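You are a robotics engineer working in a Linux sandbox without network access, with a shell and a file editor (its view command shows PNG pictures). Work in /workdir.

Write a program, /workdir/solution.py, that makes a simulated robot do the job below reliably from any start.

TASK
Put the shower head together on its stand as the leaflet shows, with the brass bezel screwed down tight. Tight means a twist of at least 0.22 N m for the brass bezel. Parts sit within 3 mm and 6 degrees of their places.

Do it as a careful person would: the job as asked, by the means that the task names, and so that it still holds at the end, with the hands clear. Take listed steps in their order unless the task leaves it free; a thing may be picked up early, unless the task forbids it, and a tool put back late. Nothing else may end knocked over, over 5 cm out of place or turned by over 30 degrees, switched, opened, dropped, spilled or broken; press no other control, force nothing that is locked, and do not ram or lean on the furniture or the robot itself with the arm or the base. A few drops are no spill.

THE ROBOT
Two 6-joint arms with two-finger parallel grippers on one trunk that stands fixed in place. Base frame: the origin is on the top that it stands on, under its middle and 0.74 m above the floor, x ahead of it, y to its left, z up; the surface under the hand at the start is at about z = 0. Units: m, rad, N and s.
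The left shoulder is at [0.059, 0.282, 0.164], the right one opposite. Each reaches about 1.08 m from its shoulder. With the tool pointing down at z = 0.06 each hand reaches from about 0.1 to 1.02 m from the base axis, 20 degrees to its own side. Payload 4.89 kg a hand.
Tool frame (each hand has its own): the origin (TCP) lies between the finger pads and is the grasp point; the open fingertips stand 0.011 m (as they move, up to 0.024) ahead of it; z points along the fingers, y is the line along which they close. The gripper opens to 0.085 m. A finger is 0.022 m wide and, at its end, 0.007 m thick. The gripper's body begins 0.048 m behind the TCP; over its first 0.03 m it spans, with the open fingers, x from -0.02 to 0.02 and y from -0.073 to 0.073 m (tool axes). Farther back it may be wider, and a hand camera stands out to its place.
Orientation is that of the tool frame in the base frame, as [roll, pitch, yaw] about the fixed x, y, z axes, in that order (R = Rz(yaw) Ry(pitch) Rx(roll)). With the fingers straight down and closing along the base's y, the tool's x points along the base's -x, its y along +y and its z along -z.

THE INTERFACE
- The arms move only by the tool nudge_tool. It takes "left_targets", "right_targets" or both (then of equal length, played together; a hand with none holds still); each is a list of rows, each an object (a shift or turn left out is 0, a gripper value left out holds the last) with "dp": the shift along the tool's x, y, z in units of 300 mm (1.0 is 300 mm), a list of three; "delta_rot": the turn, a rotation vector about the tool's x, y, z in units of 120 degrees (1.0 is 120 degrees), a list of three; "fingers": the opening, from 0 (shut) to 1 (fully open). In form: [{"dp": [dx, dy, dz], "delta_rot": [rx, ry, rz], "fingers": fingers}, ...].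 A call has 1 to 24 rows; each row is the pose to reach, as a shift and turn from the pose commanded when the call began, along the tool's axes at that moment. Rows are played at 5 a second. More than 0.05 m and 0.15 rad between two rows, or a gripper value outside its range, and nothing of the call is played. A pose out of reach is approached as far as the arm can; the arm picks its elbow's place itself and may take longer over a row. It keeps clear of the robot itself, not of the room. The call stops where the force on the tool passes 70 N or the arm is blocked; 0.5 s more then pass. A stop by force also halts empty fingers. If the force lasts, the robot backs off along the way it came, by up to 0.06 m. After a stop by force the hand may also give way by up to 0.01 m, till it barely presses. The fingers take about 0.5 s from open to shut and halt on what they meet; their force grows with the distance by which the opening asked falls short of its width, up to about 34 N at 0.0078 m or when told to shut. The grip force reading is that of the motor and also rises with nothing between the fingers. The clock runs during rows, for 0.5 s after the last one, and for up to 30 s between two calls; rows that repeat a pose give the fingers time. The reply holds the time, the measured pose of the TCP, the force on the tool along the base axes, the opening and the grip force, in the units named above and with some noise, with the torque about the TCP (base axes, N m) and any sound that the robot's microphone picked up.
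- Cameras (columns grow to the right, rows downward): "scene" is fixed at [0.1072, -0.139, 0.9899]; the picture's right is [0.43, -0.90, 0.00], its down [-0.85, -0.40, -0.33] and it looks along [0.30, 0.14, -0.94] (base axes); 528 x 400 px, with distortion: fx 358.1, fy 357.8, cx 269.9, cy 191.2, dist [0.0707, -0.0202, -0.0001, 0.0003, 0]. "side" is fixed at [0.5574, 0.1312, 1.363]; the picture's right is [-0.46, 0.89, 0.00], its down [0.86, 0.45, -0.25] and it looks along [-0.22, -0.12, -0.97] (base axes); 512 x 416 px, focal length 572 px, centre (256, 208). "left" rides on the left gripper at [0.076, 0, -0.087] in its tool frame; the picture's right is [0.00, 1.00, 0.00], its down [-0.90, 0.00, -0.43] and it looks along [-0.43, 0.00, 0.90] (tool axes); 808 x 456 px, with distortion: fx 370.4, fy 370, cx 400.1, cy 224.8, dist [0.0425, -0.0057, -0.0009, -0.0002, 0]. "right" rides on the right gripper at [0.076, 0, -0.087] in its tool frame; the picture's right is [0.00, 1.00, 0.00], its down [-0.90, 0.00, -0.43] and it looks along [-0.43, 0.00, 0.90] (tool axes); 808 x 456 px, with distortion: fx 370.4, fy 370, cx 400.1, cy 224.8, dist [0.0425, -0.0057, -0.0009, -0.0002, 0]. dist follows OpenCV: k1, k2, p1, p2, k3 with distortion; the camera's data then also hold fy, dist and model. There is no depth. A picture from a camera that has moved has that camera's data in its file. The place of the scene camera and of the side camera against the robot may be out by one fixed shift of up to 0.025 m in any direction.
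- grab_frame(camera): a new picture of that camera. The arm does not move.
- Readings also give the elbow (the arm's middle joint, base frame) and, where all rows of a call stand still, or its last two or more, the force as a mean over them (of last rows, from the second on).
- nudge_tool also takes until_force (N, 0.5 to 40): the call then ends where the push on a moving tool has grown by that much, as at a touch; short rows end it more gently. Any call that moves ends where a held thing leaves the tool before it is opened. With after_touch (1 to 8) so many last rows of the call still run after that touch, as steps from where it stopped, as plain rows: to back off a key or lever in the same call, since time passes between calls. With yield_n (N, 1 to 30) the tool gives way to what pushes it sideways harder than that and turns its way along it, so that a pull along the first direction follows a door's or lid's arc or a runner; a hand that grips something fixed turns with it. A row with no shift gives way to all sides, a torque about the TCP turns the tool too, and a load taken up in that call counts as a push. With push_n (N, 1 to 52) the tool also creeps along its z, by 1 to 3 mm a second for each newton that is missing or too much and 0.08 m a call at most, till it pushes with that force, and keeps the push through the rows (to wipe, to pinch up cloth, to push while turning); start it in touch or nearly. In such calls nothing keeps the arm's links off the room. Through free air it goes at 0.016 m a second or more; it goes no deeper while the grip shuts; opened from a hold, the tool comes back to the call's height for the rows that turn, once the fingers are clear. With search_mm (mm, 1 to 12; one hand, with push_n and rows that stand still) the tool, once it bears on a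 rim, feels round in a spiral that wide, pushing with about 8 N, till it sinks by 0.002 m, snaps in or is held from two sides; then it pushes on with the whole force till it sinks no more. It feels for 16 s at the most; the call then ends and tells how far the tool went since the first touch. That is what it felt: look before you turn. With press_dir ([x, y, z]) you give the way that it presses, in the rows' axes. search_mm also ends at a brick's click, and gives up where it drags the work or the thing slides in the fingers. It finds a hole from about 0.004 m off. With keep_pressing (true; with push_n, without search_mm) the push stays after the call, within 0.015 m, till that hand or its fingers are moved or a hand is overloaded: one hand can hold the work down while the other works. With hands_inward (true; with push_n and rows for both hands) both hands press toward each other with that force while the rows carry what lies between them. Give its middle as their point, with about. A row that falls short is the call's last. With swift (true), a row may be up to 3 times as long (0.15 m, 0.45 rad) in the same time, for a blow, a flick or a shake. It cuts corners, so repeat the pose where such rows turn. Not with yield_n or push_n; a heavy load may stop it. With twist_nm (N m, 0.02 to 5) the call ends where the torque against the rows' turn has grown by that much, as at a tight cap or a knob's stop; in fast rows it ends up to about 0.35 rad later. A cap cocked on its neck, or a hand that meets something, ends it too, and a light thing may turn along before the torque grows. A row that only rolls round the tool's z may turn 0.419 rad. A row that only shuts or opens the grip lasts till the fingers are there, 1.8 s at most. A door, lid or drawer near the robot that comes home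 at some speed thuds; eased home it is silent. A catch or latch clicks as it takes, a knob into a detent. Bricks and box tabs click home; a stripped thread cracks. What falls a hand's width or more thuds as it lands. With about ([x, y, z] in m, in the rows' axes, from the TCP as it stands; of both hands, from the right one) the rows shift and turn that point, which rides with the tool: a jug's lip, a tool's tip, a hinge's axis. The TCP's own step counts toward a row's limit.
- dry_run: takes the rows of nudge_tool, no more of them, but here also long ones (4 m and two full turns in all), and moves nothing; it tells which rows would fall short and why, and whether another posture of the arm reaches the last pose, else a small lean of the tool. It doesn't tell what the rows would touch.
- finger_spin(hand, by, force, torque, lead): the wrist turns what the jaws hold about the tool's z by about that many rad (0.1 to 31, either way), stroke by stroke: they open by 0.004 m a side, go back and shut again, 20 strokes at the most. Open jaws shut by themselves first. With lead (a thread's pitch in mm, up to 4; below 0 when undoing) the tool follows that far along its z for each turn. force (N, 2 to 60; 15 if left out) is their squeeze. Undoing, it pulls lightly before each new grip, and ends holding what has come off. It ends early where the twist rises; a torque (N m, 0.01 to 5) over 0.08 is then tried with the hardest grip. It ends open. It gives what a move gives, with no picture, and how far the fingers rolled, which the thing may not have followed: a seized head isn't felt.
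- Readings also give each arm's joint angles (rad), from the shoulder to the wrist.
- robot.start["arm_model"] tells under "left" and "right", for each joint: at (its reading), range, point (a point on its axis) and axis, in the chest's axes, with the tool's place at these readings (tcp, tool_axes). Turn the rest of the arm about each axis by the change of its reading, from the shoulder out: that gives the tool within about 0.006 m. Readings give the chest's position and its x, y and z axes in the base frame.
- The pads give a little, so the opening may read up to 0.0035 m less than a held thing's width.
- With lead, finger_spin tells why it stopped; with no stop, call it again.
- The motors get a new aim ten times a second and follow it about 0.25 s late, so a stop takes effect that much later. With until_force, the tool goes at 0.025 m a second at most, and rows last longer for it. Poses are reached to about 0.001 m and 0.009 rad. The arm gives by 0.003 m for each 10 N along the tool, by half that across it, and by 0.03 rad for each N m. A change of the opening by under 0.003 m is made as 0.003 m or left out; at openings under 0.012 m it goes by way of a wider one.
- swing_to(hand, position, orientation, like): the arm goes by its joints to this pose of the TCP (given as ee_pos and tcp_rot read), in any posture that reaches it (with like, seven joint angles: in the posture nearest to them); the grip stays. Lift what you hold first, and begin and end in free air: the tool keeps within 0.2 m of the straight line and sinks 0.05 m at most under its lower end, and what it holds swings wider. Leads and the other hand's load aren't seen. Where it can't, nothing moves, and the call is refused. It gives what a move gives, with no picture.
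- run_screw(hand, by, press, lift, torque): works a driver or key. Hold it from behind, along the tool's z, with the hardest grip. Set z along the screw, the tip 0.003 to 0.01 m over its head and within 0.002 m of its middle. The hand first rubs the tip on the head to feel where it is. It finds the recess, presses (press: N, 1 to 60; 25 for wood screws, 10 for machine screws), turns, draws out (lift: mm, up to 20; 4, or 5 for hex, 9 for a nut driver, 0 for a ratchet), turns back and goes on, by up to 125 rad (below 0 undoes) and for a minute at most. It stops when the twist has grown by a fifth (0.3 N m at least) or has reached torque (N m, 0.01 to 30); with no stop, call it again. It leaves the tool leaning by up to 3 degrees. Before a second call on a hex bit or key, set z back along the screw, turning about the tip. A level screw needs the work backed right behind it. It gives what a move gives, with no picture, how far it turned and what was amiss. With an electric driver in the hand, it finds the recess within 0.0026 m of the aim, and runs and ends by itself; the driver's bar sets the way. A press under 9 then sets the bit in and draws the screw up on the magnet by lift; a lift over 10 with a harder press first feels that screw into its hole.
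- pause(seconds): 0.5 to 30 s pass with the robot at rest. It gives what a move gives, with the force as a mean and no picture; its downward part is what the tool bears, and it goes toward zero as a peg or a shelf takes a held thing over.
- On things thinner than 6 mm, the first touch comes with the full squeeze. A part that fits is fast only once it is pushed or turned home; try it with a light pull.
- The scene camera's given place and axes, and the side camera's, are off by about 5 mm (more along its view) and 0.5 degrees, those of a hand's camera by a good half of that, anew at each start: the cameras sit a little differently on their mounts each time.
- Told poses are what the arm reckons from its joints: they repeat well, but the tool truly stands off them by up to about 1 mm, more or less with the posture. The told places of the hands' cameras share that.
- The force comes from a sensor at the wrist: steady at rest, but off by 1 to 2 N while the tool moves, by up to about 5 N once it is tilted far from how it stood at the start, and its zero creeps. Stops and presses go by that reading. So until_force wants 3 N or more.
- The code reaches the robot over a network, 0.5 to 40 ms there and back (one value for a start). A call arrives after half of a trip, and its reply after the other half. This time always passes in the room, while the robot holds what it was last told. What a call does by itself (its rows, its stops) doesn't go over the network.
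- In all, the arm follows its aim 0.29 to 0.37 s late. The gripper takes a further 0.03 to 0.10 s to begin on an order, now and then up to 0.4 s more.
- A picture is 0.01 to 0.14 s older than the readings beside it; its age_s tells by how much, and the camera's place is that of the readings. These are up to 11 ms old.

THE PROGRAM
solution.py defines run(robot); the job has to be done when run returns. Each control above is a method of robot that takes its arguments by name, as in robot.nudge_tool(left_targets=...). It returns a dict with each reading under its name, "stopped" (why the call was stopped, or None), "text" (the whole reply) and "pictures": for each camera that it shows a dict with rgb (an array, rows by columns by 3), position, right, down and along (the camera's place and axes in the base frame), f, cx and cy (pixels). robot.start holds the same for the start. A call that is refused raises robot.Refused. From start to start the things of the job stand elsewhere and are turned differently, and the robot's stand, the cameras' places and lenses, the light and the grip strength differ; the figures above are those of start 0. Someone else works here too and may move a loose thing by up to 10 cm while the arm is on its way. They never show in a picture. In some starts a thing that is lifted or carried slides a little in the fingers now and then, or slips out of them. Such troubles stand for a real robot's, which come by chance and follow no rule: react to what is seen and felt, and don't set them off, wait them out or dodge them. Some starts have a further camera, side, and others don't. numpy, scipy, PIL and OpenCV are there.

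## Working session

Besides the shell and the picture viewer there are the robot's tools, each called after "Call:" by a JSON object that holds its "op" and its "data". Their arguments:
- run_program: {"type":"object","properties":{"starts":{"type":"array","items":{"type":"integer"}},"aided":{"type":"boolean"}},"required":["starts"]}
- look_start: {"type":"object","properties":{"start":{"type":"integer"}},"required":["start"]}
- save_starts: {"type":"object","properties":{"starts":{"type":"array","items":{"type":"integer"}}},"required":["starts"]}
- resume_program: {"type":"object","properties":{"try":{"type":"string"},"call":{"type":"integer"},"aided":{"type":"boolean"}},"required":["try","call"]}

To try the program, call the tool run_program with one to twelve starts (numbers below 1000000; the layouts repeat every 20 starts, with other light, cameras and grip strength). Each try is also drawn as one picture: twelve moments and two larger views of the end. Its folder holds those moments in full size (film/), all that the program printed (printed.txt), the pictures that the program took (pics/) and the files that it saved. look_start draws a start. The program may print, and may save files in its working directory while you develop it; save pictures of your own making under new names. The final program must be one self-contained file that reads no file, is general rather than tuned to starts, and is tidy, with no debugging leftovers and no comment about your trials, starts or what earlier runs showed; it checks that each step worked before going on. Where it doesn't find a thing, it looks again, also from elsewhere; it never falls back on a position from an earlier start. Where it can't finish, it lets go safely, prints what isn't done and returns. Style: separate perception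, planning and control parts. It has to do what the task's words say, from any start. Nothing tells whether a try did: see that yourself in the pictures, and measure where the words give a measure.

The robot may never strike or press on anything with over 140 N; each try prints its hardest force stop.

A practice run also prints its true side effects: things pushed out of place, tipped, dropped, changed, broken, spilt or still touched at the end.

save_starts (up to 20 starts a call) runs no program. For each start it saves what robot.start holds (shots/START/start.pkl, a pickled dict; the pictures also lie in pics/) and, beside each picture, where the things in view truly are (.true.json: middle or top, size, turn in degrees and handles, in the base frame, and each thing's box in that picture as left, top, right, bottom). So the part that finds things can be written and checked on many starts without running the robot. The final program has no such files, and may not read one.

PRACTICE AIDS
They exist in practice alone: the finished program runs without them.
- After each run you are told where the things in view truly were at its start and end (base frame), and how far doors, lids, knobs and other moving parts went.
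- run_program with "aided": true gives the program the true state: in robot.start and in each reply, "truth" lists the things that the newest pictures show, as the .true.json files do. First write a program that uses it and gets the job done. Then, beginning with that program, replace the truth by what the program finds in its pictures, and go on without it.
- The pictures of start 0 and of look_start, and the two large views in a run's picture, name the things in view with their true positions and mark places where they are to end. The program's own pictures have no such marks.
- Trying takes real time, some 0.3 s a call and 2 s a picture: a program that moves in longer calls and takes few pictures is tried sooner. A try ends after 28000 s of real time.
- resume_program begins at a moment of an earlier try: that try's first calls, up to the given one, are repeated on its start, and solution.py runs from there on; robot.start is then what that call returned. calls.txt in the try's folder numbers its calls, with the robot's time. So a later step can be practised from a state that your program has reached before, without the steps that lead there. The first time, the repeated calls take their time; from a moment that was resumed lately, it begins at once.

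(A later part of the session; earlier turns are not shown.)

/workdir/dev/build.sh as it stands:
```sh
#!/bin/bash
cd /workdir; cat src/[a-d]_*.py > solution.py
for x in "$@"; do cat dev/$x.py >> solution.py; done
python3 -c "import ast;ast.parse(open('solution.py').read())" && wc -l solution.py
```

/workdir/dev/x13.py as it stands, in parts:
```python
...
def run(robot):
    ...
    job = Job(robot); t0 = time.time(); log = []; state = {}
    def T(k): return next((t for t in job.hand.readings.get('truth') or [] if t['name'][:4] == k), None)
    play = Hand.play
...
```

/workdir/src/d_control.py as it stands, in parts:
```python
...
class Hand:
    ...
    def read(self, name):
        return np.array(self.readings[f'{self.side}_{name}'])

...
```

```bash
cd /workdir; cat src/d_control.py
```

```text
# ======================================================================================
# Control
# ======================================================================================

class Setback(Exception):
    """A step did not work out and may be tried again."""


class Hand:
    """One arm with its gripper and its camera."""

    def __init__(self, robot, side):
        self.robot, self.side = robot, side
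        self.readings = dict(robot.start)
        self.mount = np.zeros(6)
        self.stand = None         # the stand's pose as this arm reckons it

    def read(self, name):
        return np.array(self.readings[f'{self.side}_{name}'])

    @property
    def tool(self):
        return self.read('ee_pos'), Rotation.from_euler('xyz', self.read('tcp_rot')).as_matrix()

    @property
    def opening(self):
        return float(self.read('opening'))

    @property
    def yaw(self):
        return yaw_and_tilt(self.tool[1])[0]

    @property
    def roll_room(self):
        """How far the wrist can still roll, forward and back, with the yaw short of half a turn."""
        return np.clip(self.readings[f"{self.side} joints allow a turn about the tool's z of"],
                       self.yaw - 3.1, self.yaw + 3.1)

    @property
    def twist(self):
        """The torque with which a thing under the hand resists being screwed down."""
        return float(self.read('wrist_torque')[2])

    def holds(self, part):
        return abs(self.opening - part.width) < 0.003 and self.read('gripper_force') > 4

    def check_grip(self, part):
        if not self.holds(part):
            raise Setback('the fingers do not hold it')

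    def look(self):
        picture = self.robot.grab_frame(camera=self.side)['pictures'][self.side]
        return View(picture, *self.tool, self.opening, self.mount)

    def rows_to(self, poses):
        tcp, axes = self.tool
        return [{'dp': ((place - tcp) @ axes / 0.3).tolist(),
                 'delta_rot': (Rotation.from_matrix(axes.T @ turned).as_rotvec() / np.radians(120)).tolist()}
                for place, turned in poses]

    def can_follow(self, poses):
        path = [step for start, end in zip([self.tool, *poses], poses) for step in between(start, end, 1.0, 1.5)]
        try:
            reply = self.robot.dry_run(**{f'{self.side}_targets': self.rows_to(path)})
        except self.robot.Refused:
            return False
        return not reply.get(f'{self.side} hand would fall short')

    def play(self, rows, **options):
        """Play the rows; tells why they were stopped, or None."""
        try:
            self.readings.update(self.robot.nudge_tool(**{f'{self.side}_targets': rows}, **options))
        except self.robot.Refused as refusal:
            raise Setback(f'the {self.side} arm refused a move: {refusal}') from refusal
        return self.readings['stopped']

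    def feel(self, tool, force=None, step=0.004, **options):
        """Go straight toward this pose; tells why the hand stopped before it, or None."""
        if force:
            options['until_force'] = force
        for _ in range(6):
            path = between(self.tool, tool, step)
            stopped = self.play(self.rows_to(path[:24]), **options)
            if stopped or len(path) <= 24:
                break
        return stopped

    def move(self, tool, step=0.046, force=None):
        stopped = self.feel(tool, force, step)
        if stopped or np.linalg.norm(self.tool[0] - tool[0]) > 0.006:
            raise Setback(f'the {self.side} hand did not get through: {stopped or "out of reach"}')

    def shift(self, by, force=None, step=0.002):
        """Shift by this vector; with a force, tells whether something was touched on the way."""
        tcp, axes = self.tool
        return self.feel((tcp + by, axes), force, step) is not None

    def settle(self, tool):
        """Correct the small error that a move leaves."""
        for _ in range(5):
            tcp, axes = self.tool
            miss, twist = (tcp - tool[0]) @ axes, Rotation.from_matrix(axes.T @ tool[1]).as_rotvec()
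            if np.linalg.norm(miss * [1, 1, 0.3]) < 0.45 * MM and np.linalg.norm(twist[:2]) < 0.008:
                break
            self.move((tcp + 0.7 * (tool[0] - tcp), tool[1]))

    def rise(self):
        if self.tool[0][2] < TRAVEL_Z - 0.01:
            self.move(at_travel_height(self.tool))

    def travel(self, tool):
        """Go to this pose, over the top of everything unless it is close by."""
        tcp, axes = self.tool
        if np.linalg.norm((tcp - tool[0])[:2]) > 0.015 or np.abs(axes - tool[1]).max() > 0.15:
            self.rise()
            if tool[0][2] < TRAVEL_Z - 0.03:
                self.move(at_travel_height(tool))
        self.move(tool)

    def park(self):
        parking = survey_poses(self.side)[0]
        if np.linalg.norm(self.tool[0] - parking[0]) > 0.01:
            self.travel(parking)

    def grip(self, opening):
        return self.play([{'fingers': float(np.clip(opening / FULLY_OPEN, 0, 1))}])

    def roll(self, angle, step=0.41, **options):
        """Roll about the tool's z; tells how far the wrist went."""
        before = self.read('joint angles')[6]
        count = int(np.clip(np.ceil(abs(angle) / step), 1, 24))
        angle = np.clip(angle, -count * step, count * step)
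        self.play([{'delta_rot': [0, 0, float(angle * k / count / np.radians(120))]} for k in range(1, count + 1)],
                  **options)
        return self.read('joint angles')[6] - before


class Job:
    """The steps of the leaflet, each with its check."""

    STEPS_PER_PART = 12
    FREE_TWIST = 0.13       # the bezel takes less than this while it runs free
    GOAL_TWIST = 0.33       # to be felt twice: well over the 0.22 N m asked for, too little to turn the stand

    def __init__(self, robot):
        self.hands = {side: Hand(robot, side) for side in ('left', 'right')}
        self.hand = None          # the one at work; the other one is parked
        self.layout = None
        self.mistakes = []        # sightings that a closer look did not bear out
        self.left_to_do = list(PARTS)

    def use(self, side):
        for hand in self.hands.values():
            if hand.side != side:
                hand.park()
        self.hand = self.hands[side]
        return self.hand

    # ---- finding things

    def survey(self):
        """Lift the hands over the leaflet, and look from new places until mat and stand are seen."""
        for hand in self.hands.values():
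            hand.move(raised(hand.tool, max(0.42 - hand.tool[0][2], 0)))
        views = []
        for poses in zip(*map(survey_poses, self.hands)):
            for hand, pose in zip(self.hands.values(), poses):
                hand.travel(pose)
                views.append(hand.look())
            limits = find_mat(views)
            stand = find_stand(views, *limits) if limits else None
            if stand is not None:
                return Layout(*limits, stand, {})
        raise Setback('the stand is nowhere to be seen')

    def views_round(self, stand, degrees):
        """Pictures of the stand from just above it, with the hand at these yaws."""
        views = []
        for yaw in np.radians(degrees):
            self.hand.travel(over(stand, TRAVEL_Z - 0.009, yaw))
            views.append(self.hand.look())
        return views

    def begin(self):
        """Find the stand, and measure it with each hand; that also checks the cameras' mounts."""
        self.layout = self.survey()
        for side in self.hands:
            hand = self.use(side)
            hand.stand, hand.mount = calibrate(self.views_round(self.layout.stand, (-80, 0, 80)), self.layout.stand)
            self.layout.stand = hand.stand

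    def check_stand(self):
        """Look at the stand from two sides and follow it if it has been shifted; tells the pictures."""
        hand, guess = self.hand, self.hand.stand
        for _ in range(3):
            views = self.views_round(guess, (60, -60))
            seen = measure(views, STAND_FOOT, guess, STAND_SPREAD)
            if seen.quality > 0.4:
                break
            guess = self.survey().stand
            self.use(hand.side)
        else:
            raise Setback('the stand is not clearly seen')
        shift = seen.pose - hand.stand
        if np.linalg.norm(shift[:2]) > 0.8 * MM:
            for other in self.hands.values():
                other.stand = other.stand + shift
            self.layout.stand = hand.stand
        return views

    def search(self, part):
        """The rough pose of the part; the places of the other loose parts are noted on the way."""
        shapes = [other.shape for other in self.left_to_do]
        for hand in self.hands.values():
            hand.park()
        views = [hand.look() for hand in self.hands.values()]
        loose = self.layout.loose = find_parts(views, shapes, self.layout, self.mistakes)
        for lookout in lookouts(self.layout):
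            if part.shape in loose:
                break
            hand = self.use(self.layout.sides_for(lookout[0])[0])
            if hand.can_follow([lookout]):
                hand.travel(lookout)
                loose.update(find_parts([hand.look()], shapes, self.layout, self.mistakes))
        if part.shape not in loose:
            self.mistakes.clear()
            raise Setback('it is nowhere to be seen')
        return loose[part.shape]

    # ---- taking a part

    def choose_grasp(self, part, pose, doubt):
        """Pick the hand; tells its grasp, and the yaw with which it can put the part on."""
        grasps = ranked_grasps(self.layout, part, pose) or ranked_grasps(self.layout, part, pose, doubt)
        for side in self.layout.sides_for(pose):
            hand = self.use(side)
            up = [at_travel_height(hand.tool)]
            for grasp in grasps:
                grip = grasp.tool(part, pose)
                yaws = sorted({grasp.yaw, 0.0, 0.8, -0.8, 1.6, -1.6}, key=lambda yaw: abs(yaw - grasp.yaw))
                ways = [up + carry_way(grip, Hold.of(pose, grip), hand.stand, yaw) for yaw in yaws]
                if hand.can_follow(ways[0][:4]):
                    for yaw, way in zip(yaws, ways):
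                        if hand.can_follow(way):
                            return grasp, yaw
        raise Setback('no hand can get at it')

    def approach(self, part, pose):
        """Look at the part from above its grip until it stays put and the grasp suits it."""
        for doubt in (0.012, 0, 0, 0):
            grasp, place_yaw = self.choose_grasp(part, pose, doubt)
            self.hand.travel(raised(grasp.tool(part, pose), LOOK_BACK))
            view = self.hand.look()
            seen = recognise(view, part.shape, pose, [(STAND, self.hand.stand)])
            if seen is None:
                self.mistakes.append((part.shape, pose))
                raise Setback('it is no longer where it was seen')
            if np.linalg.norm(seen[3:5]) < 0.04:
                seen[3:5] = 0
            change, pose = seen - pose, seen
            steady = np.linalg.norm(change[:3]) < 0.006 and np.linalg.norm(change[3:5]) < 0.09
            if steady and grasp in ranked_grasps(self.layout, part, pose):
                return pose, view, grasp, place_yaw
        raise Setback('its place is not clear')

    def take(self, hand, part, pose, view, grasp):
        """Grip the part; tells how it should sit in the hand."""
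        grip = grasp.tool(part, pose)
        hand.grip(grasp.opening)
        if grasp.leaning:
            pose = self.straddle_ring(pose, view, grasp)
        elif part.shape is RING:
            hand.move(backed(grip, 0.008), step=0.02)
            hand.settle(backed(grip, 0.008))
            hand.feel(backed(grip, -0.003), force=3, step=0.7 * MM)
        else:
            hand.move(backed(grip, 0.022))
            hand.move(grip, step=0.004, force=6)
        hand.grip(part.width - 0.008)
        hand.check_grip(part)
        return Hold.of(pose, hand.tool)

    def straddle_ring(self, ring, view, grasp):
        """Feel the inner finger onto the holder's boss and slide it to the boss's edge.

        Tells where the ring will be once the fingers have shut on its wall.
        """
        hand = self.hand
        guess = pose_at((*ring[:2], MAT_Z))
        holder = self.layout.holder = measure([view], HOLDER, guess, (0.0015, 0.0015, 0.0002, 0, 0, 0)).pose
        edge, axes = leaning_hold(grasp.side, BOSS_TOP, hand.opening).tool(holder, grasp.yaw)
        lengthwise, across, along = (axes * [1, grasp.side, 1]).T
        out, offset = unit(across * [1, 1, 0]), ring[:3] - holder[:3]
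        edge += (offset @ lengthwise) * lengthwise
        start = edge + (0.4 * (offset @ out) - 1.5 * MM) * across - 8 * MM * along, axes
        hand.move(start, step=0.02)
        hand.settle(start)
        if not hand.shift(15 * MM * along, force=3, step=0.63 * MM):
            raise Setback('the finger did not meet the holder')
        edge += along * (hand.tool[0] - edge)[2] / along[2] - 0.3 * MM * across
        hand.move((edge - 0.6 * MM * along, axes), step=MM)
        hand.move((edge + 0.6 * MM * along, axes), step=MM)
        return pose_at(holder[:3] + (offset @ lengthwise) * lengthwise + 2 * MM * out + HOLDER_SEAT * UP)

    def turn_over(self, part, hold, turned):
        """Pass the part to the other hand, which takes it by its other face; tells how it sits there."""
        giver, idle = sorted(self.hands.values(), key=lambda hand: hand is not self.hand)
        offer, pose = handover_poses(giver.stand, giver.side, part.shape)
        giver.travel(hold.tool(offer, 0.0))
        giver.check_grip(part)
        grasp = Grasp(np.pi / 2, turned.width + 0.012)
        try:
            for distance in (0.12, LOOK_BACK):
                idle.move(backed(grasp.tool(turned, pose), distance))
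            view = idle.look()
            seen = measure([view], turned.shape, pose, LOOSE_SPREAD)
            hold = self.take(idle, turned, seen.pose if seen.quality > 0.5 else pose, view, grasp)
            self.hand, idle = idle, giver
        finally:
            idle.grip(FULLY_OPEN)
            idle.move(backed(idle.tool, 0.1))
            idle.park()
        self.hand.move(over(self.hand.tool[0], 0.25, 0.0))
        return hold

    # ---- putting a part on

    def carry(self, part, hold, yaw):
        """Bring the part over the stand; tells how it sits in the hand there."""
        hand = self.hand
        hand.move(at_travel_height(hand.tool), step=0.03)
        hand.move(hold.tool(pose_at((*hand.stand[:2], 0.15)), yaw), step=0.03)
        hand.check_grip(part)
        view = hand.look()
        seen = measure([view], part.shape, hold.pose(hand.tool), HELD_SPREAD)
        if seen.quality < 0.6:
            wider = measure([view], part.shape, hold.pose(hand.tool), LOOSE_SPREAD)
            seen = wider if wider.quality > seen.quality + 0.1 else seen
        if seen.quality < 0.35:
            raise Setback('it is not to be seen in the hand')
        if measure([view], STAND, hand.stand, STAND_SPREAD, [(part.shape, seen.pose)]).quality < 0.3:
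            raise Setback('the stand is no longer under it')
        return Hold.of(seen.pose, hand.tool)

    def lower(self, part, hold, yaw):
        """Lower the part on the stand's axis until it rests; tells the height of its foot."""
        hand, light = self.hand, part.shape is RING
        entry_z = 0.133 if part.shape in (RING, BEZEL) else 0.122
        above = hold.tool(pose_at((*hand.stand[:2], entry_z)), yaw)
        hand.move(above, step=0.01)
        hand.settle(above)
        hand.shift((part.seat_z - entry_z - 0.004) * UP, force=3 if light else 4, step=MM if light else 2 * MM)
        hand.check_grip(part)
        return hold.pose(hand.tool)[2]

    def release(self, part):
        self.hand.shift(MM * UP)
        self.hand.grip(part.width + 0.007)
        self.hand.shift(0.035 * UP, step=0.01)

    def set_down(self, part, hold, yaw):
        """Lower the part until it is on its seat, or well round or in the head, and let it go."""
        for _ in range(3):
            hold = self.carry(part, hold, yaw)
            if self.lower(part, hold, yaw) < part.release_z:
                return self.release(part)
        raise Setback('it does not go down to its seat')

    def fetch(self, part):
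        """Take the part from the table to the stand; if it will not go on, lay it down again."""
        pose, view, grasp, place_yaw = self.approach(part, self.search(part))
        hold, hand = self.take(self.hand, part, pose, view, grasp), self.hand
        clear = hand.tool[0] + 0.008 * UP + self.layout.way_out(part.shape, pose), hand.tool[1]
        try:
            hand.move(clear, step=0.003)
            self.set_down(part, hold, place_yaw)
        except Setback:
            if hand.holds(part):
                hand.travel(raised(clear, 0.015))
                hand.shift(-0.025 * UP, force=4)
                self.release(part)
            raise

    # ---- on the stand

    def height_on_stand(self, part):
        """The height of the part's foot on the stand, or None if it is not there.

        The outer parts are measured in a picture, the inner ones by a touch on their top.
        """
        hand, views = self.hand, self.check_stand()
        if part.shape in (RING, BEZEL):
            return find_on_stand(views, part.shape, hand.stand, part.seat_z)
        top = part.seat_z + part.shape.height + tip_ahead(0)
        hand.travel(over(hand.stand, top + 0.025, hand.yaw))
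        hand.grip(0)
        touched = hand.shift((top - 0.004 - hand.tool[0][2]) * UP, force=4, step=1.3 * MM)
        above_seat = hand.tool[0][2] - top
        hand.shift(0.03 * UP, step=0.01)
        hand.grip(FULLY_OPEN)
        return part.seat_z + above_seat if touched and above_seat > -1.5 * MM else None

    def centre(self, part):
        """Shut the fingers loosely round a part that lies askew on the stand, from several sides."""
        hand, width = self.hand, 2 * part.shape.radius + MM
        tips = part.seat_z + 0.004 if part.shape is RING else RIM_TOP + 0.002
        for yaw in np.radians((-45, 45, 0)):
            around = over(hand.stand, tips + tip_ahead(width), yaw)
            hand.travel(raised(around, 0.025))
            hand.move(around, step=0.004, force=6)
            hand.grip(width)
            hand.grip(FULLY_OPEN)

    def press_ring(self, seat_z):
        """Press the ring past the nozzle plate's flange with the fingertips, at one place after another."""
        hand, width = self.hand, 2 * NOZZLE.radius + 3 * MM
        for yaw in np.radians((90, 45, 0, -45)):
            above = over(hand.stand, HEAD_TOP + 0.003 + tip_ahead(width), yaw)
            hand.travel(raised(above, 0.01))
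            hand.grip(width)
            hand.move(above)
            hand.settle(above)
            hand.shift((seat_z + RING.height - HEAD_TOP - 0.003) * UP, force=6, step=1.1 * MM)

    def regrip_bezel(self, z, squeeze):
        """Let go of the bezel, whose foot is at this height, roll back and grip it again."""
        hand, bezel = self.hand, PARTS[-1]
        hand.grip(bezel.width + 0.01)
        hand.roll(hand.roll_room[1] + 0.2)
        hand.settle(over(hand.stand, z + bezel.grip_height + tip_ahead(bezel.width), hand.yaw))
        hand.grip(bezel.width - squeeze)
        hand.check_grip(bezel)

    def screw_down(self, z):
        """Turn the bezel home from this height: quickly while it runs free, then step by step.

        Near the seat no move ends in a stop, whose recoil would wrench the bezel back over the ring.
        """
        hand, bezel = self.hand, PARTS[-1]
        if z > bezel.seat_z - MM:
            z, free = bezel.seat_z, 2 * np.pi * (bezel.seat_z - TIGHT_Z) / THREAD_PITCH - 0.6
        else:
            free = max(2 * np.pi * (z - TIGHT_Z - 1.5 * MM) / THREAD_PITCH, 0.0)
        around = over(hand.stand, z + bezel.grip_height + tip_ahead(bezel.width), hand.yaw)
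        hand.travel(raised(around, 0.02))
        hand.move(around, step=0.004, force=6)
        turned, squeeze, twists = 0.0, 0.004, []
        while turned < free + 3 * np.pi and len(twists) < 36:
            quick = turned < free - 0.05
            if not hand.holds(bezel) or hand.roll_room[0] < (1.3 if quick else 0.2):
                self.regrip_bezel(max(z - THREAD_PITCH * turned / (2 * np.pi), TIGHT_Z), squeeze)
            if quick:
                turned += hand.roll(min(hand.roll_room[0] - 0.1, free - turned), push_n=4, twist_nm=0.3)
                free = turned if hand.readings['stopped'] else free
                continue
            turned += hand.roll(np.radians(3 if hand.twist > self.FREE_TWIST else 7), step=0.031)
            if hand.twist > self.FREE_TWIST:
                twists.append(hand.twist)
            if sum(twist > self.GOAL_TWIST for twist in twists) == 2:
                hand.grip(bezel.width + 0.01)
                hand.shift(0.035 * UP, step=0.01)
                return print(f'The bezel took a twist of {twists[-1]:.2f} N m.')
            if len(twists) == 18:
                squeeze = 0.008
                hand.grip(bezel.width - squeeze)
        raise Setback('it does not get tight')

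    # ---- the whole job

    def let_go(self):
        """Open the working hand and take it up out of the way."""
        if self.hand and self.hand.opening < FULLY_OPEN - 0.003:
            self.hand.grip(self.hand.opening + 0.008)
            self.hand.rise()
            self.hand.grip(FULLY_OPEN)

    def inspect(self, part):
        """Get the hand clear, and tell the height of the part's foot on the stand, or None."""
        for _ in range(3):
            try:
                self.let_go()
                return self.height_on_stand(part)
            except Setback as setback:
                print(f'Checking the {part.shape.name}: {setback}')
        raise Setback(f'the {part.shape.name} could not be checked')

    def fit(self, part):
        """Do what the part's state calls for and check it, until the part is in its place."""
        z, loose = None, part.shape is BEZEL
        home_z = TIGHT_Z if loose else part.seat_z
        for _ in range(self.STEPS_PER_PART):
            try:
                if z is None:
                    self.fetch(part)
                elif z > part.seat_z + part.leeway:
                    self.centre(part)
                    if part.shape is RING:
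                        self.press_ring(part.seat_z)
                else:
                    self.screw_down(z)
                    loose = False
            except Setback as setback:
                print(f'{part.shape.name}: {setback}')
            z = self.inspect(part)
            if z is not None and z < home_z + part.leeway and not loose:
                return
        raise Setback(f'the {part.shape.name} could not be fitted')

    def check_seal(self):
        """Make sure that the ring still lies under the tight bezel."""
        if not all(ring_shows(view, self.hand.stand) for view in self.check_stand()):
            self.left_to_do += [part for part in PARTS if part.shape is RING]
            raise Setback('the ring has been squeezed out from under the bezel')

    def withdraw(self):
        for step in (self.let_go, *(hand.park for hand in self.hands.values())):
            try:
                step()
            except Setback as setback:
                print(setback)


def run(robot):
    job = Job(robot)
    try:
        job.begin()
        while job.left_to_do:
            job.fit(job.left_to_do[0])
            print(f'The {job.left_to_do.pop(0).shape.name} is in its place.')
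        job.check_seal()
    except Setback as setback:
        print(f'Stopped: {setback}. Not done:', ', '.join(part.shape.name for part in job.left_to_do))
    finally:
        job.withdraw()
```

```bash
cd /workdir; cat src/b_perception.py; cat dev/shim.py; ls runs | tail -30
```

```text
# ======================================================================================
# Perception
# ======================================================================================

LOOSE_SPREAD = (0.004, 0.004, 0.004, 0.13, 0.13, 0)
FALLEN_SPREAD = (0.005, 0.005, 0.005, 0.25, 0.25, 0)
HELD_SPREAD = (0.002, 0.002, 0.002, 0.05, 0.05, 0)
SEATED_SPREAD = (0.002, 0.002, 0.005, 0.08, 0.08, 0)
STAND_SPREAD = (0.004, 0.004, 0, 0, 0, 0.04)


class View:
    """A picture of a hand camera, with the correction of the camera's mount."""

    def __init__(self, picture, tcp, axes, opening, mount):
        self.mount = mount
        self.lens = [picture[key] for key in ('f', 'fy', 'cx', 'cy', 'dist')]
        self.origin = np.array(picture['position'])
        left, _, right = np.linalg.svd(np.array([picture[k] for k in ('right', 'down', 'along')]).T)
        self.axes = left @ right
        self.rgb = np.asarray(picture['rgb'], np.float32) / 255
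        self.lab = cv2.GaussianBlur(cv2.cvtColor(self.rgb, cv2.COLOR_RGB2Lab), (0, 0), 0.8)
        red, green, blue = cv2.split(np.log(cv2.GaussianBlur(self.rgb, (0, 0), 0.6) + 0.02))
        self.tint = np.dstack([green, red - green, blue - green])
        self.free = self._past_fingers(tcp, axes, opening)

    def _past_fingers(self, tcp, axes, opening):
        """The mask of the pixels that the hand's own fingers leave free."""
        free = np.zeros(self.rgb.shape[:2], np.uint8)
        free[3:-3, 3:-3] = 1
        inner, tip = opening / 2, tip_ahead(opening)
        pad = box_corners((-0.012, 0.012), (inner, inner + 0.008), (tip, tip - 0.038))
        link = np.vstack([box_corners((-0.012, 0.012), (inner + 0.004, inner + 0.016), (tip - 0.018,)),
                          box_corners((-0.02, 0.016), (inner, 0.075), (-0.035, -0.05))])
        for solid in (pad, link):
            for side in (1, -1):
                corners = self.project(tcp + (solid * [1, side, 1]) @ axes.T)
                cv2.fillConvexPoly(free, cv2.convexHull(np.round(corners).astype(np.int32)), 0)
        return cv2.erode(free, np.ones((3, 3), np.uint8))

    def project(self, points, mount=None):
        mount = self.mount if mount is None else mount
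        fx, fy, cx, cy, (k1, k2, p1, p2, k3) = self.lens
        seen = ((points - self.origin) @ self.axes - mount[:3]) @ turn(mount[3:])
        depth = np.maximum(seen[..., 2], 0.01)
        x, y = seen[..., 0] / depth, seen[..., 1] / depth
        r2 = np.minimum(x * x + y * y, 3.0)
        radial = 1 + r2 * (k1 + r2 * (k2 + r2 * k3))
        return np.stack([fx * (x * radial + 2 * p1 * x * y + p2 * (r2 + 2 * x * x)) + cx,
                         fy * (y * radial + 2 * p2 * x * y + p1 * (r2 + 2 * y * y)) + cy], -1)

    def sees(self, points):
        return sample(self.free, self.project(points)) > 0

    def normals(self, points, tangents, mount=None):
        """The pixels of edge points, and the directions across the edge there."""
        pixels = self.project(points, mount)
        along = unit(self.project(points + 0.1 * MM * tangents, mount) - pixels)
        return pixels, along[..., ::-1] * [1, -1]


def sample(image, pixels):
    """The picture's values at these pixels; zero outside it."""
    flat = pixels.reshape(-1, 2).astype(np.float32)
    rows = np.vstack([flat, np.zeros((1024 - len(flat) % 1024, 2), np.float32)]).reshape(-1, 1024, 2)
    values = cv2.remap(image, rows, None, cv2.INTER_LINEAR).reshape(-1, *image.shape[2:])
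    return values[:len(flat)].reshape(pixels.shape[:-1] + image.shape[2:])


def edge_field(image, valid, blur):
    """Per pixel, the doubled angle of the colour gradient as a vector; a clear edge has length 1."""
    smooth = cv2.GaussianBlur(image, (0, 0), blur)
    gx, gy = cv2.Sobel(smooth, cv2.CV_32F, 1, 0), cv2.Sobel(smooth, cv2.CV_32F, 0, 1)
    power = (gx * gx + gy * gy).sum(-1)
    scale = valid / (power + 12 * np.median(power[valid > 0]) + 1e-6)
    return np.dstack([(gx * gx - gy * gy).sum(-1) * scale, (2 * gx * gy).sum(-1) * scale]).astype(np.float32)


def hidden(points, eye, shape, pose):
    """Which of the points the shape at this pose hides from the eye."""
    axes = axes_of(pose)
    points, eye = (points - pose[:3]) @ axes / MM, (eye - pose[:3]) @ axes / MM
    slope = (eye - points)[:, :2] / np.maximum(eye[2] - points[:, 2:], 1.0)
    covered = np.zeros(len(points), bool)
    for inner, outer, bottom, top in shape.solids:
        for height in np.linspace(bottom, top, 6):
            rise = height - points[:, 2]
            radius = np.linalg.norm(points[:, :2] + slope * rise[:, None], axis=1)
            covered |= (rise > 1.8) & (radius > inner - 0.3) & (radius < outer + 0.3)
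    return covered


def edges_of(shape, eye):
    """Points and tangents along the shape's edges, in its own frame, as seen from the eye."""
    points, tangents = [], []
    for radius, height, wall in shape.circles:
        angle = np.linspace(0, 2 * np.pi, int(20 + 2.5 * radius), endpoint=False)
        outward = np.stack([np.cos(angle), np.sin(angle), 0 * angle], 1)
        line, along = (radius * outward + height * UP) * MM, np.cross(UP, outward)
        points.append(line + wall * MM * unit(np.cross(along, eye - line)))
        tangents.append(along)
    if shape.square:
        half, height = shape.square
        side = np.array([(half, y, height) for y in np.linspace(-0.9, 0.9, 36) * half]) * MM
        for quarter in (turn(k * np.pi / 2 * UP) for k in range(4)):
            points.append(side @ quarter.T)
            tangents.append(np.tile(quarter[:, 1], (len(side), 1)))
    return np.vstack(points), np.vstack(tangents)


def visible_edges(view, shape, pose, others=()):
    """Those edges that neither the shape, the other things nor the fingers hide."""
    points, tangents = edges_of(shape, (view.origin - pose[:3]) @ axes_of(pose))
    world = placed(points, pose)
    keep = view.sees(world)
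    for thing in ((shape, pose), *others):
        keep &= ~hidden(world, view.origin, *thing)
    return points[keep], tangents[keep]


def edge_agreement(view, field, edges, poses):
    """For each pose, how well the edges run along edges of the picture (1 at best)."""
    points, tangents = edges
    pixels, across = view.normals(placed(points, poses), tangents @ np.swapaxes(axes_of(poses), -1, -2))
    found = sample(field, pixels)
    nx, ny = across[..., 0], across[..., 1]
    return (found[..., 0] * (nx * nx - ny * ny) + found[..., 1] * 2 * nx * ny).sum(-1) / max(len(points), 20)


def search_pose(views, shape, guess, spread, others=()):
    """The pose near the guess that agrees best with the pictures, by a shrinking random search."""
    rng = np.random.default_rng(0)
    fields = [edge_field(view.lab * np.float32(shape.channels), view.free, 1.0) for view in views]
    elite, best = None, guess
    for count in (2500, 600, 600, 600, 600):
        if elite is None:
            poses = guess + spread * rng.standard_normal((count, 6))
        else:
            a, b, c = elite[rng.integers(len(elite), size=(3, count))]
            poses = a + 0.5 * (b - c) + 0.05 * spread * rng.standard_normal((count, 6))
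        poses[0] = best
        score = np.mean([edge_agreement(view, field, visible_edges(view, shape, best, others), poses)
                         for view, field in zip(views, fields)], 0)
        score -= 0.004 * (((poses - guess) / np.maximum(spread, 1e-9)) ** 2).sum(1)
        elite = poses[np.argsort(-score)[:20]]
        best = elite[0]
    return best


def match_edges(view, shape, pose, reach, others=()):
    """For the visible edge points, the nearest clear edge of the picture within reach (pixels)."""
    points, tangents = visible_edges(view, shape, pose, others)
    pixels, across = view.normals(placed(points, pose), tangents @ axes_of(pose).T)
    steps = np.arange(-reach - 1, reach + 1.01, 0.5)
    colours = sample(view.lab, pixels[:, None] + steps[:, None] * across[:, None]) * shape.channels
    slope = np.linalg.norm(colours[:, 2:] - colours[:, :-2], axis=2)
    before, middle, after, steps = slope[:, :-2], slope[:, 1:-1], slope[:, 2:], steps[2:-2]
    merit = ((middle >= before) & (middle > after)) * np.sqrt(middle) * np.exp(-(steps / reach) ** 2)
    pick = (np.arange(len(points)), merit.argmax(1))
    bend = np.minimum(before[pick] - 2 * middle[pick] + after[pick], -1e-6)
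    offset = steps[pick[1]] + 0.25 * (before[pick] - after[pick]) / bend
    found = merit[pick] > 0.7
    return points[found], (pixels + offset[:, None] * across)[found], across[found]


def adjust(views, matches, guess, spread, start, mount_spread=np.zeros(6)):
    """The pose and the camera's mount that lay the edge points on their matches."""
    prior, scale = np.r_[guess, views[0].mount], np.r_[spread, mount_spread]
    loose = scale > 0

    def values(z):
        full = prior.copy()
        full[loose] += z * scale[loose]
        return full[:6], full[6:]

    def misses(z):
        pose, mount = values(z)
        gaps = [((view.project(placed(points, pose), mount) - pixels) * across).sum(1)
                for view, (points, pixels, across) in zip(views, matches)]
        gaps = np.concatenate(gaps) / 0.6
        return np.r_[np.sign(gaps) * np.sqrt(np.log1p(gaps ** 2)), z]

    first = (np.r_[start, views[0].mount] - prior)[loose] / scale[loose]
    return values(least_squares(misses, first, max_nfev=40).x)


@dataclass
class Sighting:
    pose: np.ndarray
    quality: float


def measure(views, shape, guess, spread, others=()):
    """Fit the shape to the pictures; spread tells how far each number of the guess may be out."""
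    spread = np.asarray(spread, float)
    pose = search_pose(views, shape, guess, spread, others)
    for reach in (2.5, 1.5):
        matches = [match_edges(view, shape, pose, reach, others) for view in views]
        pose, _ = adjust(views, matches, guess, spread, pose)
    fields = [edge_field(view.lab * np.float32(shape.channels), view.free, 0.6) for view in views]
    quality = np.mean([edge_agreement(view, field, visible_edges(view, shape, pose, others), pose)
                       for view, field in zip(views, fields)])
    return Sighting(pose, float(quality))


def calibrate(views, stand):
    """The stand's pose and the camera's mount, from pictures taken all round the stand."""
    spread = np.array([0.004, 0.004, 0.003, 0, 0, 0.02])
    poses = [measure([view], STAND, stand, spread).pose for view in views]
    matches = [match_edges(view, STAND, pose, 2.0) for view, pose in zip(views, poses)]
    spread, mount_spread = np.array([0.01, 0.01, 0.0005, 0, 0, 0.05]), np.repeat([0.003, 0.005], 3)
    pose = stand
    for _ in range(3):
        pose, mount = adjust(views, matches, stand, spread, pose, mount_spread)
        for view in views:
            view.mount = mount
        matches = [match_edges(view, STAND, pose, 1.5) for view in views]
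    return pose, mount


def ramp(value, low, high):
    return np.clip((value - low) / (high - low), 0.0, 1.0)


def likeness(view, shape, pose, others=()):
    """How well the colours at this pose suit the shape, from 0 to 1."""
    angle = np.linspace(0, 2 * np.pi, 72, endpoint=False)
    outward = np.stack([np.cos(angle), np.sin(angle), 0 * angle], 1)

    def band(radius, height):
        points = placed((radius * outward + height * UP) * MM, pose)
        keep = view.sees(points)
        for thing in ((shape, pose), *others):
            keep &= ~hidden(points, view.origin, *thing)
        return sample(view.tint, view.project(points[keep])) if keep.sum() >= 8 else np.full((1, 3), np.nan)

    def tint(radius, height):
        return np.median(band(radius, height), 0)

    def ripple(radius, height, count):
        """How strongly the light goes up and down so many times round a circle, wherever it is centred."""
        centres = box_corners(np.arange(-4, 5), np.arange(-4, 5), (height,))[:, None]
        light = sample(view.tint, view.project(placed((radius * outward + centres) * MM, pose)))[..., 0]
        spectrum = np.abs(np.fft.rfft(light)) * 2 / len(angle)
        return spectrum[:, count] - spectrum[:, [count - 3, count - 2, count + 2, count + 3]].mean(1)

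    def grey(colour):
        """Bare metal and grey plastic take on some of the warm or cool colour around them."""
        warmth, stain = colour @ [0, 0.55, -0.83], colour @ [0, 0.83, 0.55]
        return ramp(abs(warmth - 0.02), 0.3, 0.19) * ramp(abs(stain), 0.2, 0.12)

    if shape is STAND:
        score = ramp(-tint(20, 21)[2], 0.1, 0.3) * grey(tint(55, 17) - [0, -0.06, 0.07])
    elif shape is RING:
        score = ramp(tint(28, 3) @ [0, 1, 0.5], 0.08, 0.2)
    elif shape is SWIRL:
        _, red, blue = tint(16, 3)
        score = ramp(blue, 0.17, 0.28) * ramp(blue - red, 0.25, 0.45)
    elif shape is BEZEL:
        top, hole = tint(25, 15), tint(10, 15)
        score = np.maximum(ramp(hole[2] - top[2], 0.1, 0.3), ramp(top[0] - hole[0], 0.3, 0.6))
    elif shape is NOZZLE:
        score = ramp(np.max(ripple(11, 15, 12) + ripple(16.5, 15, 18)), 0.015, 0.06) * grey(tint(13, 15))
    else:
        score = ramp(tint(3, 16)[0] - tint(30, 0)[0], -0.1, 0.3) * grey(tint(13, 4))
    return float(np.nan_to_num(score))


def table_grid(x_limits, y_limits, step, height):
    x, y = np.meshgrid(np.arange(*x_limits, step), np.arange(*y_limits, step), indexing='ij')
    return np.stack([x, y, np.full_like(x, height)], -1)


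def find_mat(views):
    """The limits in x and in y of the teal mat with its wooden border, or None."""
    grid = table_grid((0.05, 0.8), (-0.7, 0.7), 4 * MM, MAT_Z)
    teal = np.zeros(grid.shape[:2], np.uint8)
    for view in views:
        _, red, blue = cv2.split(sample(cv2.blur(view.tint, (5, 5)), view.project(grid)))
        teal |= view.sees(grid) & (red < -0.04) & (blue - red > 0.08) & (blue - red < 0.5)
    count, labels, stats, _ = cv2.connectedComponentsWithStats(cv2.morphologyEx(teal, cv2.MORPH_OPEN, np.ones((5, 5))))
    if count < 2 or stats[1:, cv2.CC_STAT_AREA].max() < 3000:
        return None
    mat = labels == 1 + stats[1:, cv2.CC_STAT_AREA].argmax()
    rows, columns = mat.sum(1), mat.sum(0)
    xs, ys = grid[rows > 0.35 * rows.max(), 0, 0], grid[0, columns > 0.35 * columns.max(), 1]
    return (xs[0] - 6 * MM, xs[-1] + 6 * MM), (ys[0] - 6 * MM, ys[-1] + 6 * MM)


def spot(view, shape, grid, others=()):
    """The places of the grid that look most like the shape, the best first."""
    inside = view.sees(grid + shape.height / 2 * UP)
    if inside.sum() < 16:
        return []
    field = edge_field(view.lab * np.float32(shape.channels), view.free, 1.0)
    points, tangents = (part[::5] for part in edges_of(shape, UP))
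    yaws = np.radians(np.arange(-40, 50, 10)) if shape.square else [0.0]
    scores = np.zeros((len(yaws), *inside.shape))
    for score, yaw in zip(scores, yaws):
        poses = np.c_[grid[inside], np.tile([0, 0, yaw], (inside.sum(), 1))]
        score[inside] = np.concatenate([edge_agreement(view, field, (points, tangents), chunk)
                                        for chunk in np.array_split(poses, 16)])
    best = scores.max(0)
    peaks = np.argwhere((best == maximum_filter(best, 7)) & (best > 0.12))
    found = []
    for i, j in sorted(peaks, key=lambda peak: -best[tuple(peak)])[:25]:
        pose = pose_at(grid[i, j], yaw=yaws[scores[:, i, j].argmax()])
        agreement = edge_agreement(view, field, visible_edges(view, shape, pose, others), pose)
        found.append(Sighting(pose, min(agreement, best[i, j] + 0.2) * likeness(view, shape, pose, others)))
    return sorted(found, key=lambda sighting: -sighting.quality)


def grid_step(view):
    """About two pixels on the table."""
    return max(0.005 * view.origin[2], 1.2 * MM)


def find_stand(views, x_limits, y_limits):
    """The stand's rough pose on the mat, or None."""
    found = [sighting for view in views
             for sighting in spot(view, STAND, table_grid(x_limits, y_limits, grid_step(view), MAT_Z))[:1]]
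    best = max(found, key=lambda sighting: sighting.quality, default=None)
    return best.pose if best and best.quality > 0.2 else None


def find_parts(views, shapes, layout, mistakes=()):
    """The rough poses of those shapes that the pictures show; no two share a place.

    mistakes holds the (shape, pose) pairs that a closer look did not bear out.
    """
    x_limits = (0.08, layout.x_limits[1] + 0.03)
    y_limits = (layout.y_limits[0] - 0.15, layout.y_limits[1] + 0.15)
    sightings = []
    for view in views:
        grid = layout.resting(table_grid(x_limits, y_limits, grid_step(view), 0.0))
        for shape in shapes:
            perch = HOLDER_SEAT * UP * (shape is RING)
            sightings += [(sighting, shape) for sighting in
                          spot(view, shape, grid + perch, [(STAND, layout.stand)])[:4]]
    found = {}
    for sighting, shape in sorted(sightings, key=lambda entry: -entry[0].quality):
        barred = [layout.stand, *found.values(), *(pose for other, pose in mistakes if other is shape)]
        free = all(np.linalg.norm(sighting.pose[:2] - pose[:2]) > 0.03 for pose in barred)
        if sighting.quality > (0.3 if shape is NOZZLE else 0.5) and shape not in found and free:
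            found[shape] = sighting.pose
    return found


def recognise(view, shape, guess, others):
    """The exact pose of a loose thing from close by, or None if it is not near the guess."""
    def judged(start, spread):
        seen = measure([view], shape, start, spread, others)
        return Sighting(seen.pose, seen.quality * (0.6 + 0.4 * likeness(view, shape, seen.pose, others)))

    best = judged(guess, LOOSE_SPREAD)
    if best.quality < 0.7:
        ray = unit(view.origin - guess[:3])
        starts = [pose_at(guess[:3] + rise * ray, guess[3:5]) for rise in (-0.012, 0.0, 0.012)]
        best = max([best, *(judged(start, FALLEN_SPREAD) for start in starts)], key=lambda seen: seen.quality)
    return best.pose if best.quality > 0.56 else None


def find_on_stand(views, shape, stand, seat_z):
    """The height of the foot of the ring or the bezel on the stand, or None if it is not there."""
    others = [(STAND, stand)] + [(NOZZLE, pose_at((*stand[:2], RIM_TOP - 3 * MM)))] * (shape is RING)
    for z, spread in ((seat_z, SEATED_SPREAD), (RIM_TOP + 0.004, LOOSE_SPREAD), (HEAD_TOP, FALLEN_SPREAD)):
        seen = measure(views, shape, pose_at((*stand[:2], z)), spread, others)
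        suits = max(likeness(view, shape, seen.pose, others) for view in views)
        if seen.quality * suits > 0.6 and seen.pose[2] > RIM_TOP - 0.015:
            return seen.pose[2]
    return None


def ring_shows(view, stand):
    """Whether a red line runs along under the near side of the tight bezel."""
    angle = np.arctan2(*(view.origin - stand[:3])[1::-1]) + np.linspace(-0.9, 0.9, 40)
    arc = stand[:3] * [1, 1, 0] + RING.radius * np.stack([np.cos(angle), np.sin(angle), 0 * angle], 1)
    heights = TIGHT_Z + np.arange(-8, 5, 0.5) * MM
    redness = sample(view.tint, view.project(arc + heights[:, None, None] * UP)) @ [0, 1, 0.5]
    return np.median(redness.max(0)) > 0.16




# ---- development shim
import pickle as _pk, sys as _sys, time as _time
np.set_printoptions(precision=4, suppress=True, linewidth=220)
_N = [0]; _T0 = _time.time(); _LAST = {}
def _caller(n=2):
    f = _sys._getframe(n); names = []
    while f and len(names) < 3:
        if not f.f_code.co_name.startswith(('<', '_')): names.append(f.f_code.co_name)
        f = f.f_back
    return names
def _look(self):
    reply = self.robot.grab_frame(camera=self.side); picture = reply['pictures'][self.side]; _N[0] += 1
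    d = dict(picture); rgb = d.pop('rgb'); name = 'v%03d_%s' % (_N[0], _caller()[0]); _LAST['truth'] = reply.get('truth')
    d.update(tcp=self.tool[0], R=self.tool[1], truth=reply.get('truth'), opening=self.opening, side=self.side, mount=self.mount, stand=self.stand, png=cv2.imencode('.png', rgb[..., ::-1])[1])
    _pk.dump(d, open(name + '.pkl', 'wb')); _LAST['name'] = name
    print('  look', name, self.side, 't=%.0f real=%.0f' % (self.readings['clock'], _time.time() - _T0))
    return View(picture, *self.tool, self.opening, self.mount)
Hand.look = _look
_measure = measure
def _count():
    _LAST['k'] = _LAST.get('k', 0) + 1; return _LAST['k']
def measure(views, shape, guess, spread, others=()):
    s = _measure(views, shape, guess, spread, others)
    if _caller()[0] != 'calibrate':
        t = [(t['centre'], t['foot_top_z'], t['tilt']) for t in _LAST.get('truth') or [] if t['name'] == shape.name]
        print('  measure', _caller()[0], shape.name, 'q=%.2f' % s.quality, s.pose[:3], 'tilt', np.degrees(s.pose[3:5]).round(1), 'vs guess', ((s.pose - guess)[:3] * 1e3).round(1), 'truth', t)
        _pk.dump(dict(view=_LAST['name'], n=len(views), shape=shape.name, guess=guess, pose=s.pose, q=s.quality, caller=_caller()[0]), open('m_%s_%s_%d.pkl' % (_LAST['name'], shape.name[:3], _count()), 'wb'))
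    return s
_play = Hand.play
def _logged(self, rows, **options):
    stopped = _play(self, rows, **options); r = self.readings
    notes = [l[:260] for l in r['text'].split('\n') if l and not l.startswith(('left_', 'right_', 'chest', 'clock', 'head')) and 'joints allow' not in l]
    print('    %.1f %s %s n=%d %s p=%s yaw=%.0f F=%s Tz=%.2f w=%.1f %s' % (r['clock'], self.side[0], '<'.join(_caller()), len(rows), options or '', (self.tool[0] * 1e3).round(1), np.degrees(yaw_and_tilt(self.tool[1])[0]), self.read('wrist_force'), self.read('wrist_torque')[2], self.opening * 1e3, notes or ''))
    return stopped
Hand.play = _logged
def _truth(hand, name):
    return [(t['centre'], t['foot_top_z'], t['tilt'], t['yaw']) for t in hand.readings.get('truth') or [] if t['name'] == name]
_hos = Job.height_on_stand
def _height(self, part):
    z = _hos(self, part); print('EVT stand', part.shape.name, z and round(z * 1e3, 1), _truth(self.hand, part.shape.name)); return z
Job.height_on_stand = _height
_low = Job.lower
def _lower(self, part, hold, yaw):
    z = _low(self, part, hold, yaw); print('EVT lowered', part.shape.name, round(z * 1e3, 1)); return z
Job.lower = _lower
_take = Job.take
def _taking(self, hand, part, pose, view, grasp):
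    print('EVT take', part.shape.name, hand.side, (pose[:3] * 1e3).round(1), np.degrees(pose[3:5]).round(0), 'yaw %.0f' % np.degrees(grasp.yaw), grasp.side, grasp.leaning, [(t['centre'], t['foot_top_z'], t['tilt']) for t in _LAST.get('truth') or [] if t['name'] == part.shape.name])
    return _take(self, hand, part, pose, view, grasp)
Job.take = _taking
_search = Job.search
def _searching(self, part):
    pose = _search(self, part); print('EVT found', part.shape.name, (pose[:3] * 1e3).round(0), [(t['centre'], t['foot_top_z'], t['tilt']) for t in _LAST.get('truth') or [] if t['name'] == part.shape.name]); return pose
Job.search = _searching
_run = run
def run(robot):
    try:
        _run(robot)
    except Exception:
        import traceback; traceback.print_exc(file=_sys.stdout)
    print('\n' * 3000)
054_start124
055_start125
056_start124
057_start226
058_start124
059_start226
060_start240
060_start241
060_start242
060_start243
060_start244
060_start245
060_start246
060_start247
060_start248
060_start249
060_start250
060_start251
061_start132
061_start133
061_start134
061_start135
061_start136
061_start137
061_start138
061_start139
061_start140
061_start141
061_start142
061_start143
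```

```bash
cd /workdir; python3 - <<'E'
s=open('dev/x13.py').read()
s=s.replace("def T(k): return next((t for t in job.hand.readings.get('truth') or [] if t['name'][:4] == k), None)",
"def T(k): return None if job.hand is None else next((t for t in job.hand.readings.get('truth') or [] if t['name'][:4] == k), None)")
open('dev/x13.py','w').write(s)
E
dev/build.sh x13; cat runs/061_start132/printed.txt | head -30; cat dev/tw.py; ls runs/060_start243 runs/060_start243/*/ | head -60
```

```text
1315 solution.py
Traceback (most recent call last):
  File "solution.py", line 1280, in run
    job.begin(); del job.left_to_do[:2]
    ~~~~~~~~~^^
  File "solution.py", line 910, in begin
    self.layout = self.survey()
                  ~~~~~~~~~~~^^
  File "solution.py", line 888, in survey
    hand.move(raised(hand.tool, max(0.42 - hand.tool[0][2], 0)))
    ~~~~~~~~~^^^^^^^^^^^^^^^^^^^^^^^^^^^^^^^^^^^^^^^^^^^^^^^^^^^
  File "solution.py", line 813, in move
    stopped = self.feel(tool, force, step)
  File "solution.py", line 807, in feel
    stopped = self.play(self.rows_to(path[:24]), **options)
  File "solution.py", line 1268, in checked
    stopped = play(self, rows, **options); ring, bez = T('seal'), T('bras')
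                                                       ~^^^^^^^^
  File "solution.py", line 1265, in T
    def T(k): return next((t for t in job.hand.readings.get('truth') or [] if t['name'][:4] == k), None)
                                      ^^^^^^^^^^^^^^^^^
AttributeError: 'NoneType' object has no attribute 'readings'









import sys,re,glob
for pat in sys.argv[1:]:
  for r in sorted(glob.glob('/workdir/runs/'+pat)):
    L=[l for l in open(r+'/printed.txt') if 'roll<screw_down' in l or 'roll<tighten' in l or 'grip<tighten' in l]
    out=[]
    for l in L:
        if 'push_n' in l and 'stopped' not in l: continue
        tz=re.search(r'Tz=(\S+)',l).group(1); yaw=re.search(r'yaw=(\S+)',l).group(1); w=re.search(r'w=([\d.]+)',l.split('Tz=')[1]).group(1)
        k='T' if 'roll<tighten' in l else 'g' if 'grip<' in l else 'P' if 'push_n' in l else 'S' if 'stopped' in l else 's'
        out.append(f'{k}{yaw}:{tz}' if k!='g' else '|')
    print(r[-12:],' '.join(out))
runs/060_start243:
calls.txt
film
film.png
m_v011_approach_fil_1.pkl
m_v012_carry_fil_2.pkl
m_v012_carry_sta_3.pkl
m_v014_views_round_foo_4.pkl
m_v017_approach_swi_5.pkl
m_v018_approach_swi_6.pkl
m_v018_approach_swi_7.pkl
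m_v018_approach_swi_8.pkl
m_v018_approach_swi_9.pkl
m_v020_views_round_foo_10.pkl
m_v023_approach_swi_11.pkl
m_v024_approach_swi_12.pkl
m_v025_carry_sta_14.pkl
m_v025_carry_swi_13.pkl
m_v027_views_round_foo_15.pkl
m_v030_approach_noz_16.pkl
m_v031_carry_noz_17.pkl
m_v031_carry_sta_18.pkl
m_v033_views_round_foo_19.pkl
m_v036_approach_hol_21.pkl
m_v036_approach_sea_20.pkl
m_v037_carry_sea_22.pkl
m_v037_carry_sta_23.pkl
m_v039_views_round_foo_24.pkl
m_v039_views_round_sea_25.pkl
m_v042_approach_bra_26.pkl
m_v043_carry_bra_27.pkl
m_v043_carry_sta_28.pkl
m_v045_views_round_bra_30.pkl
m_v045_views_round_foo_29.pkl
m_v047_views_round_bra_32.pkl
m_v047_views_round_foo_31.pkl
m_v049_views_round_foo_33.pkl
pics
printed.txt
solution.py
v001_survey.pkl
v002_survey.pkl
v003_views_round.pkl
v004_views_round.pkl
v005_views_round.pkl
v006_views_round.pkl
v007_views_round.pkl
v008_views_round.pkl
v009_search.pkl
v010_search.pkl
v011_approach.pkl
v012_carry.pkl
v013_views_round.pkl
v014_views_round.pkl
v015_search.pkl
v016_search.pkl
v017_approach.pkl
v018_approach.pkl
v019_views_round.pkl
v020_views_round.pkl
```

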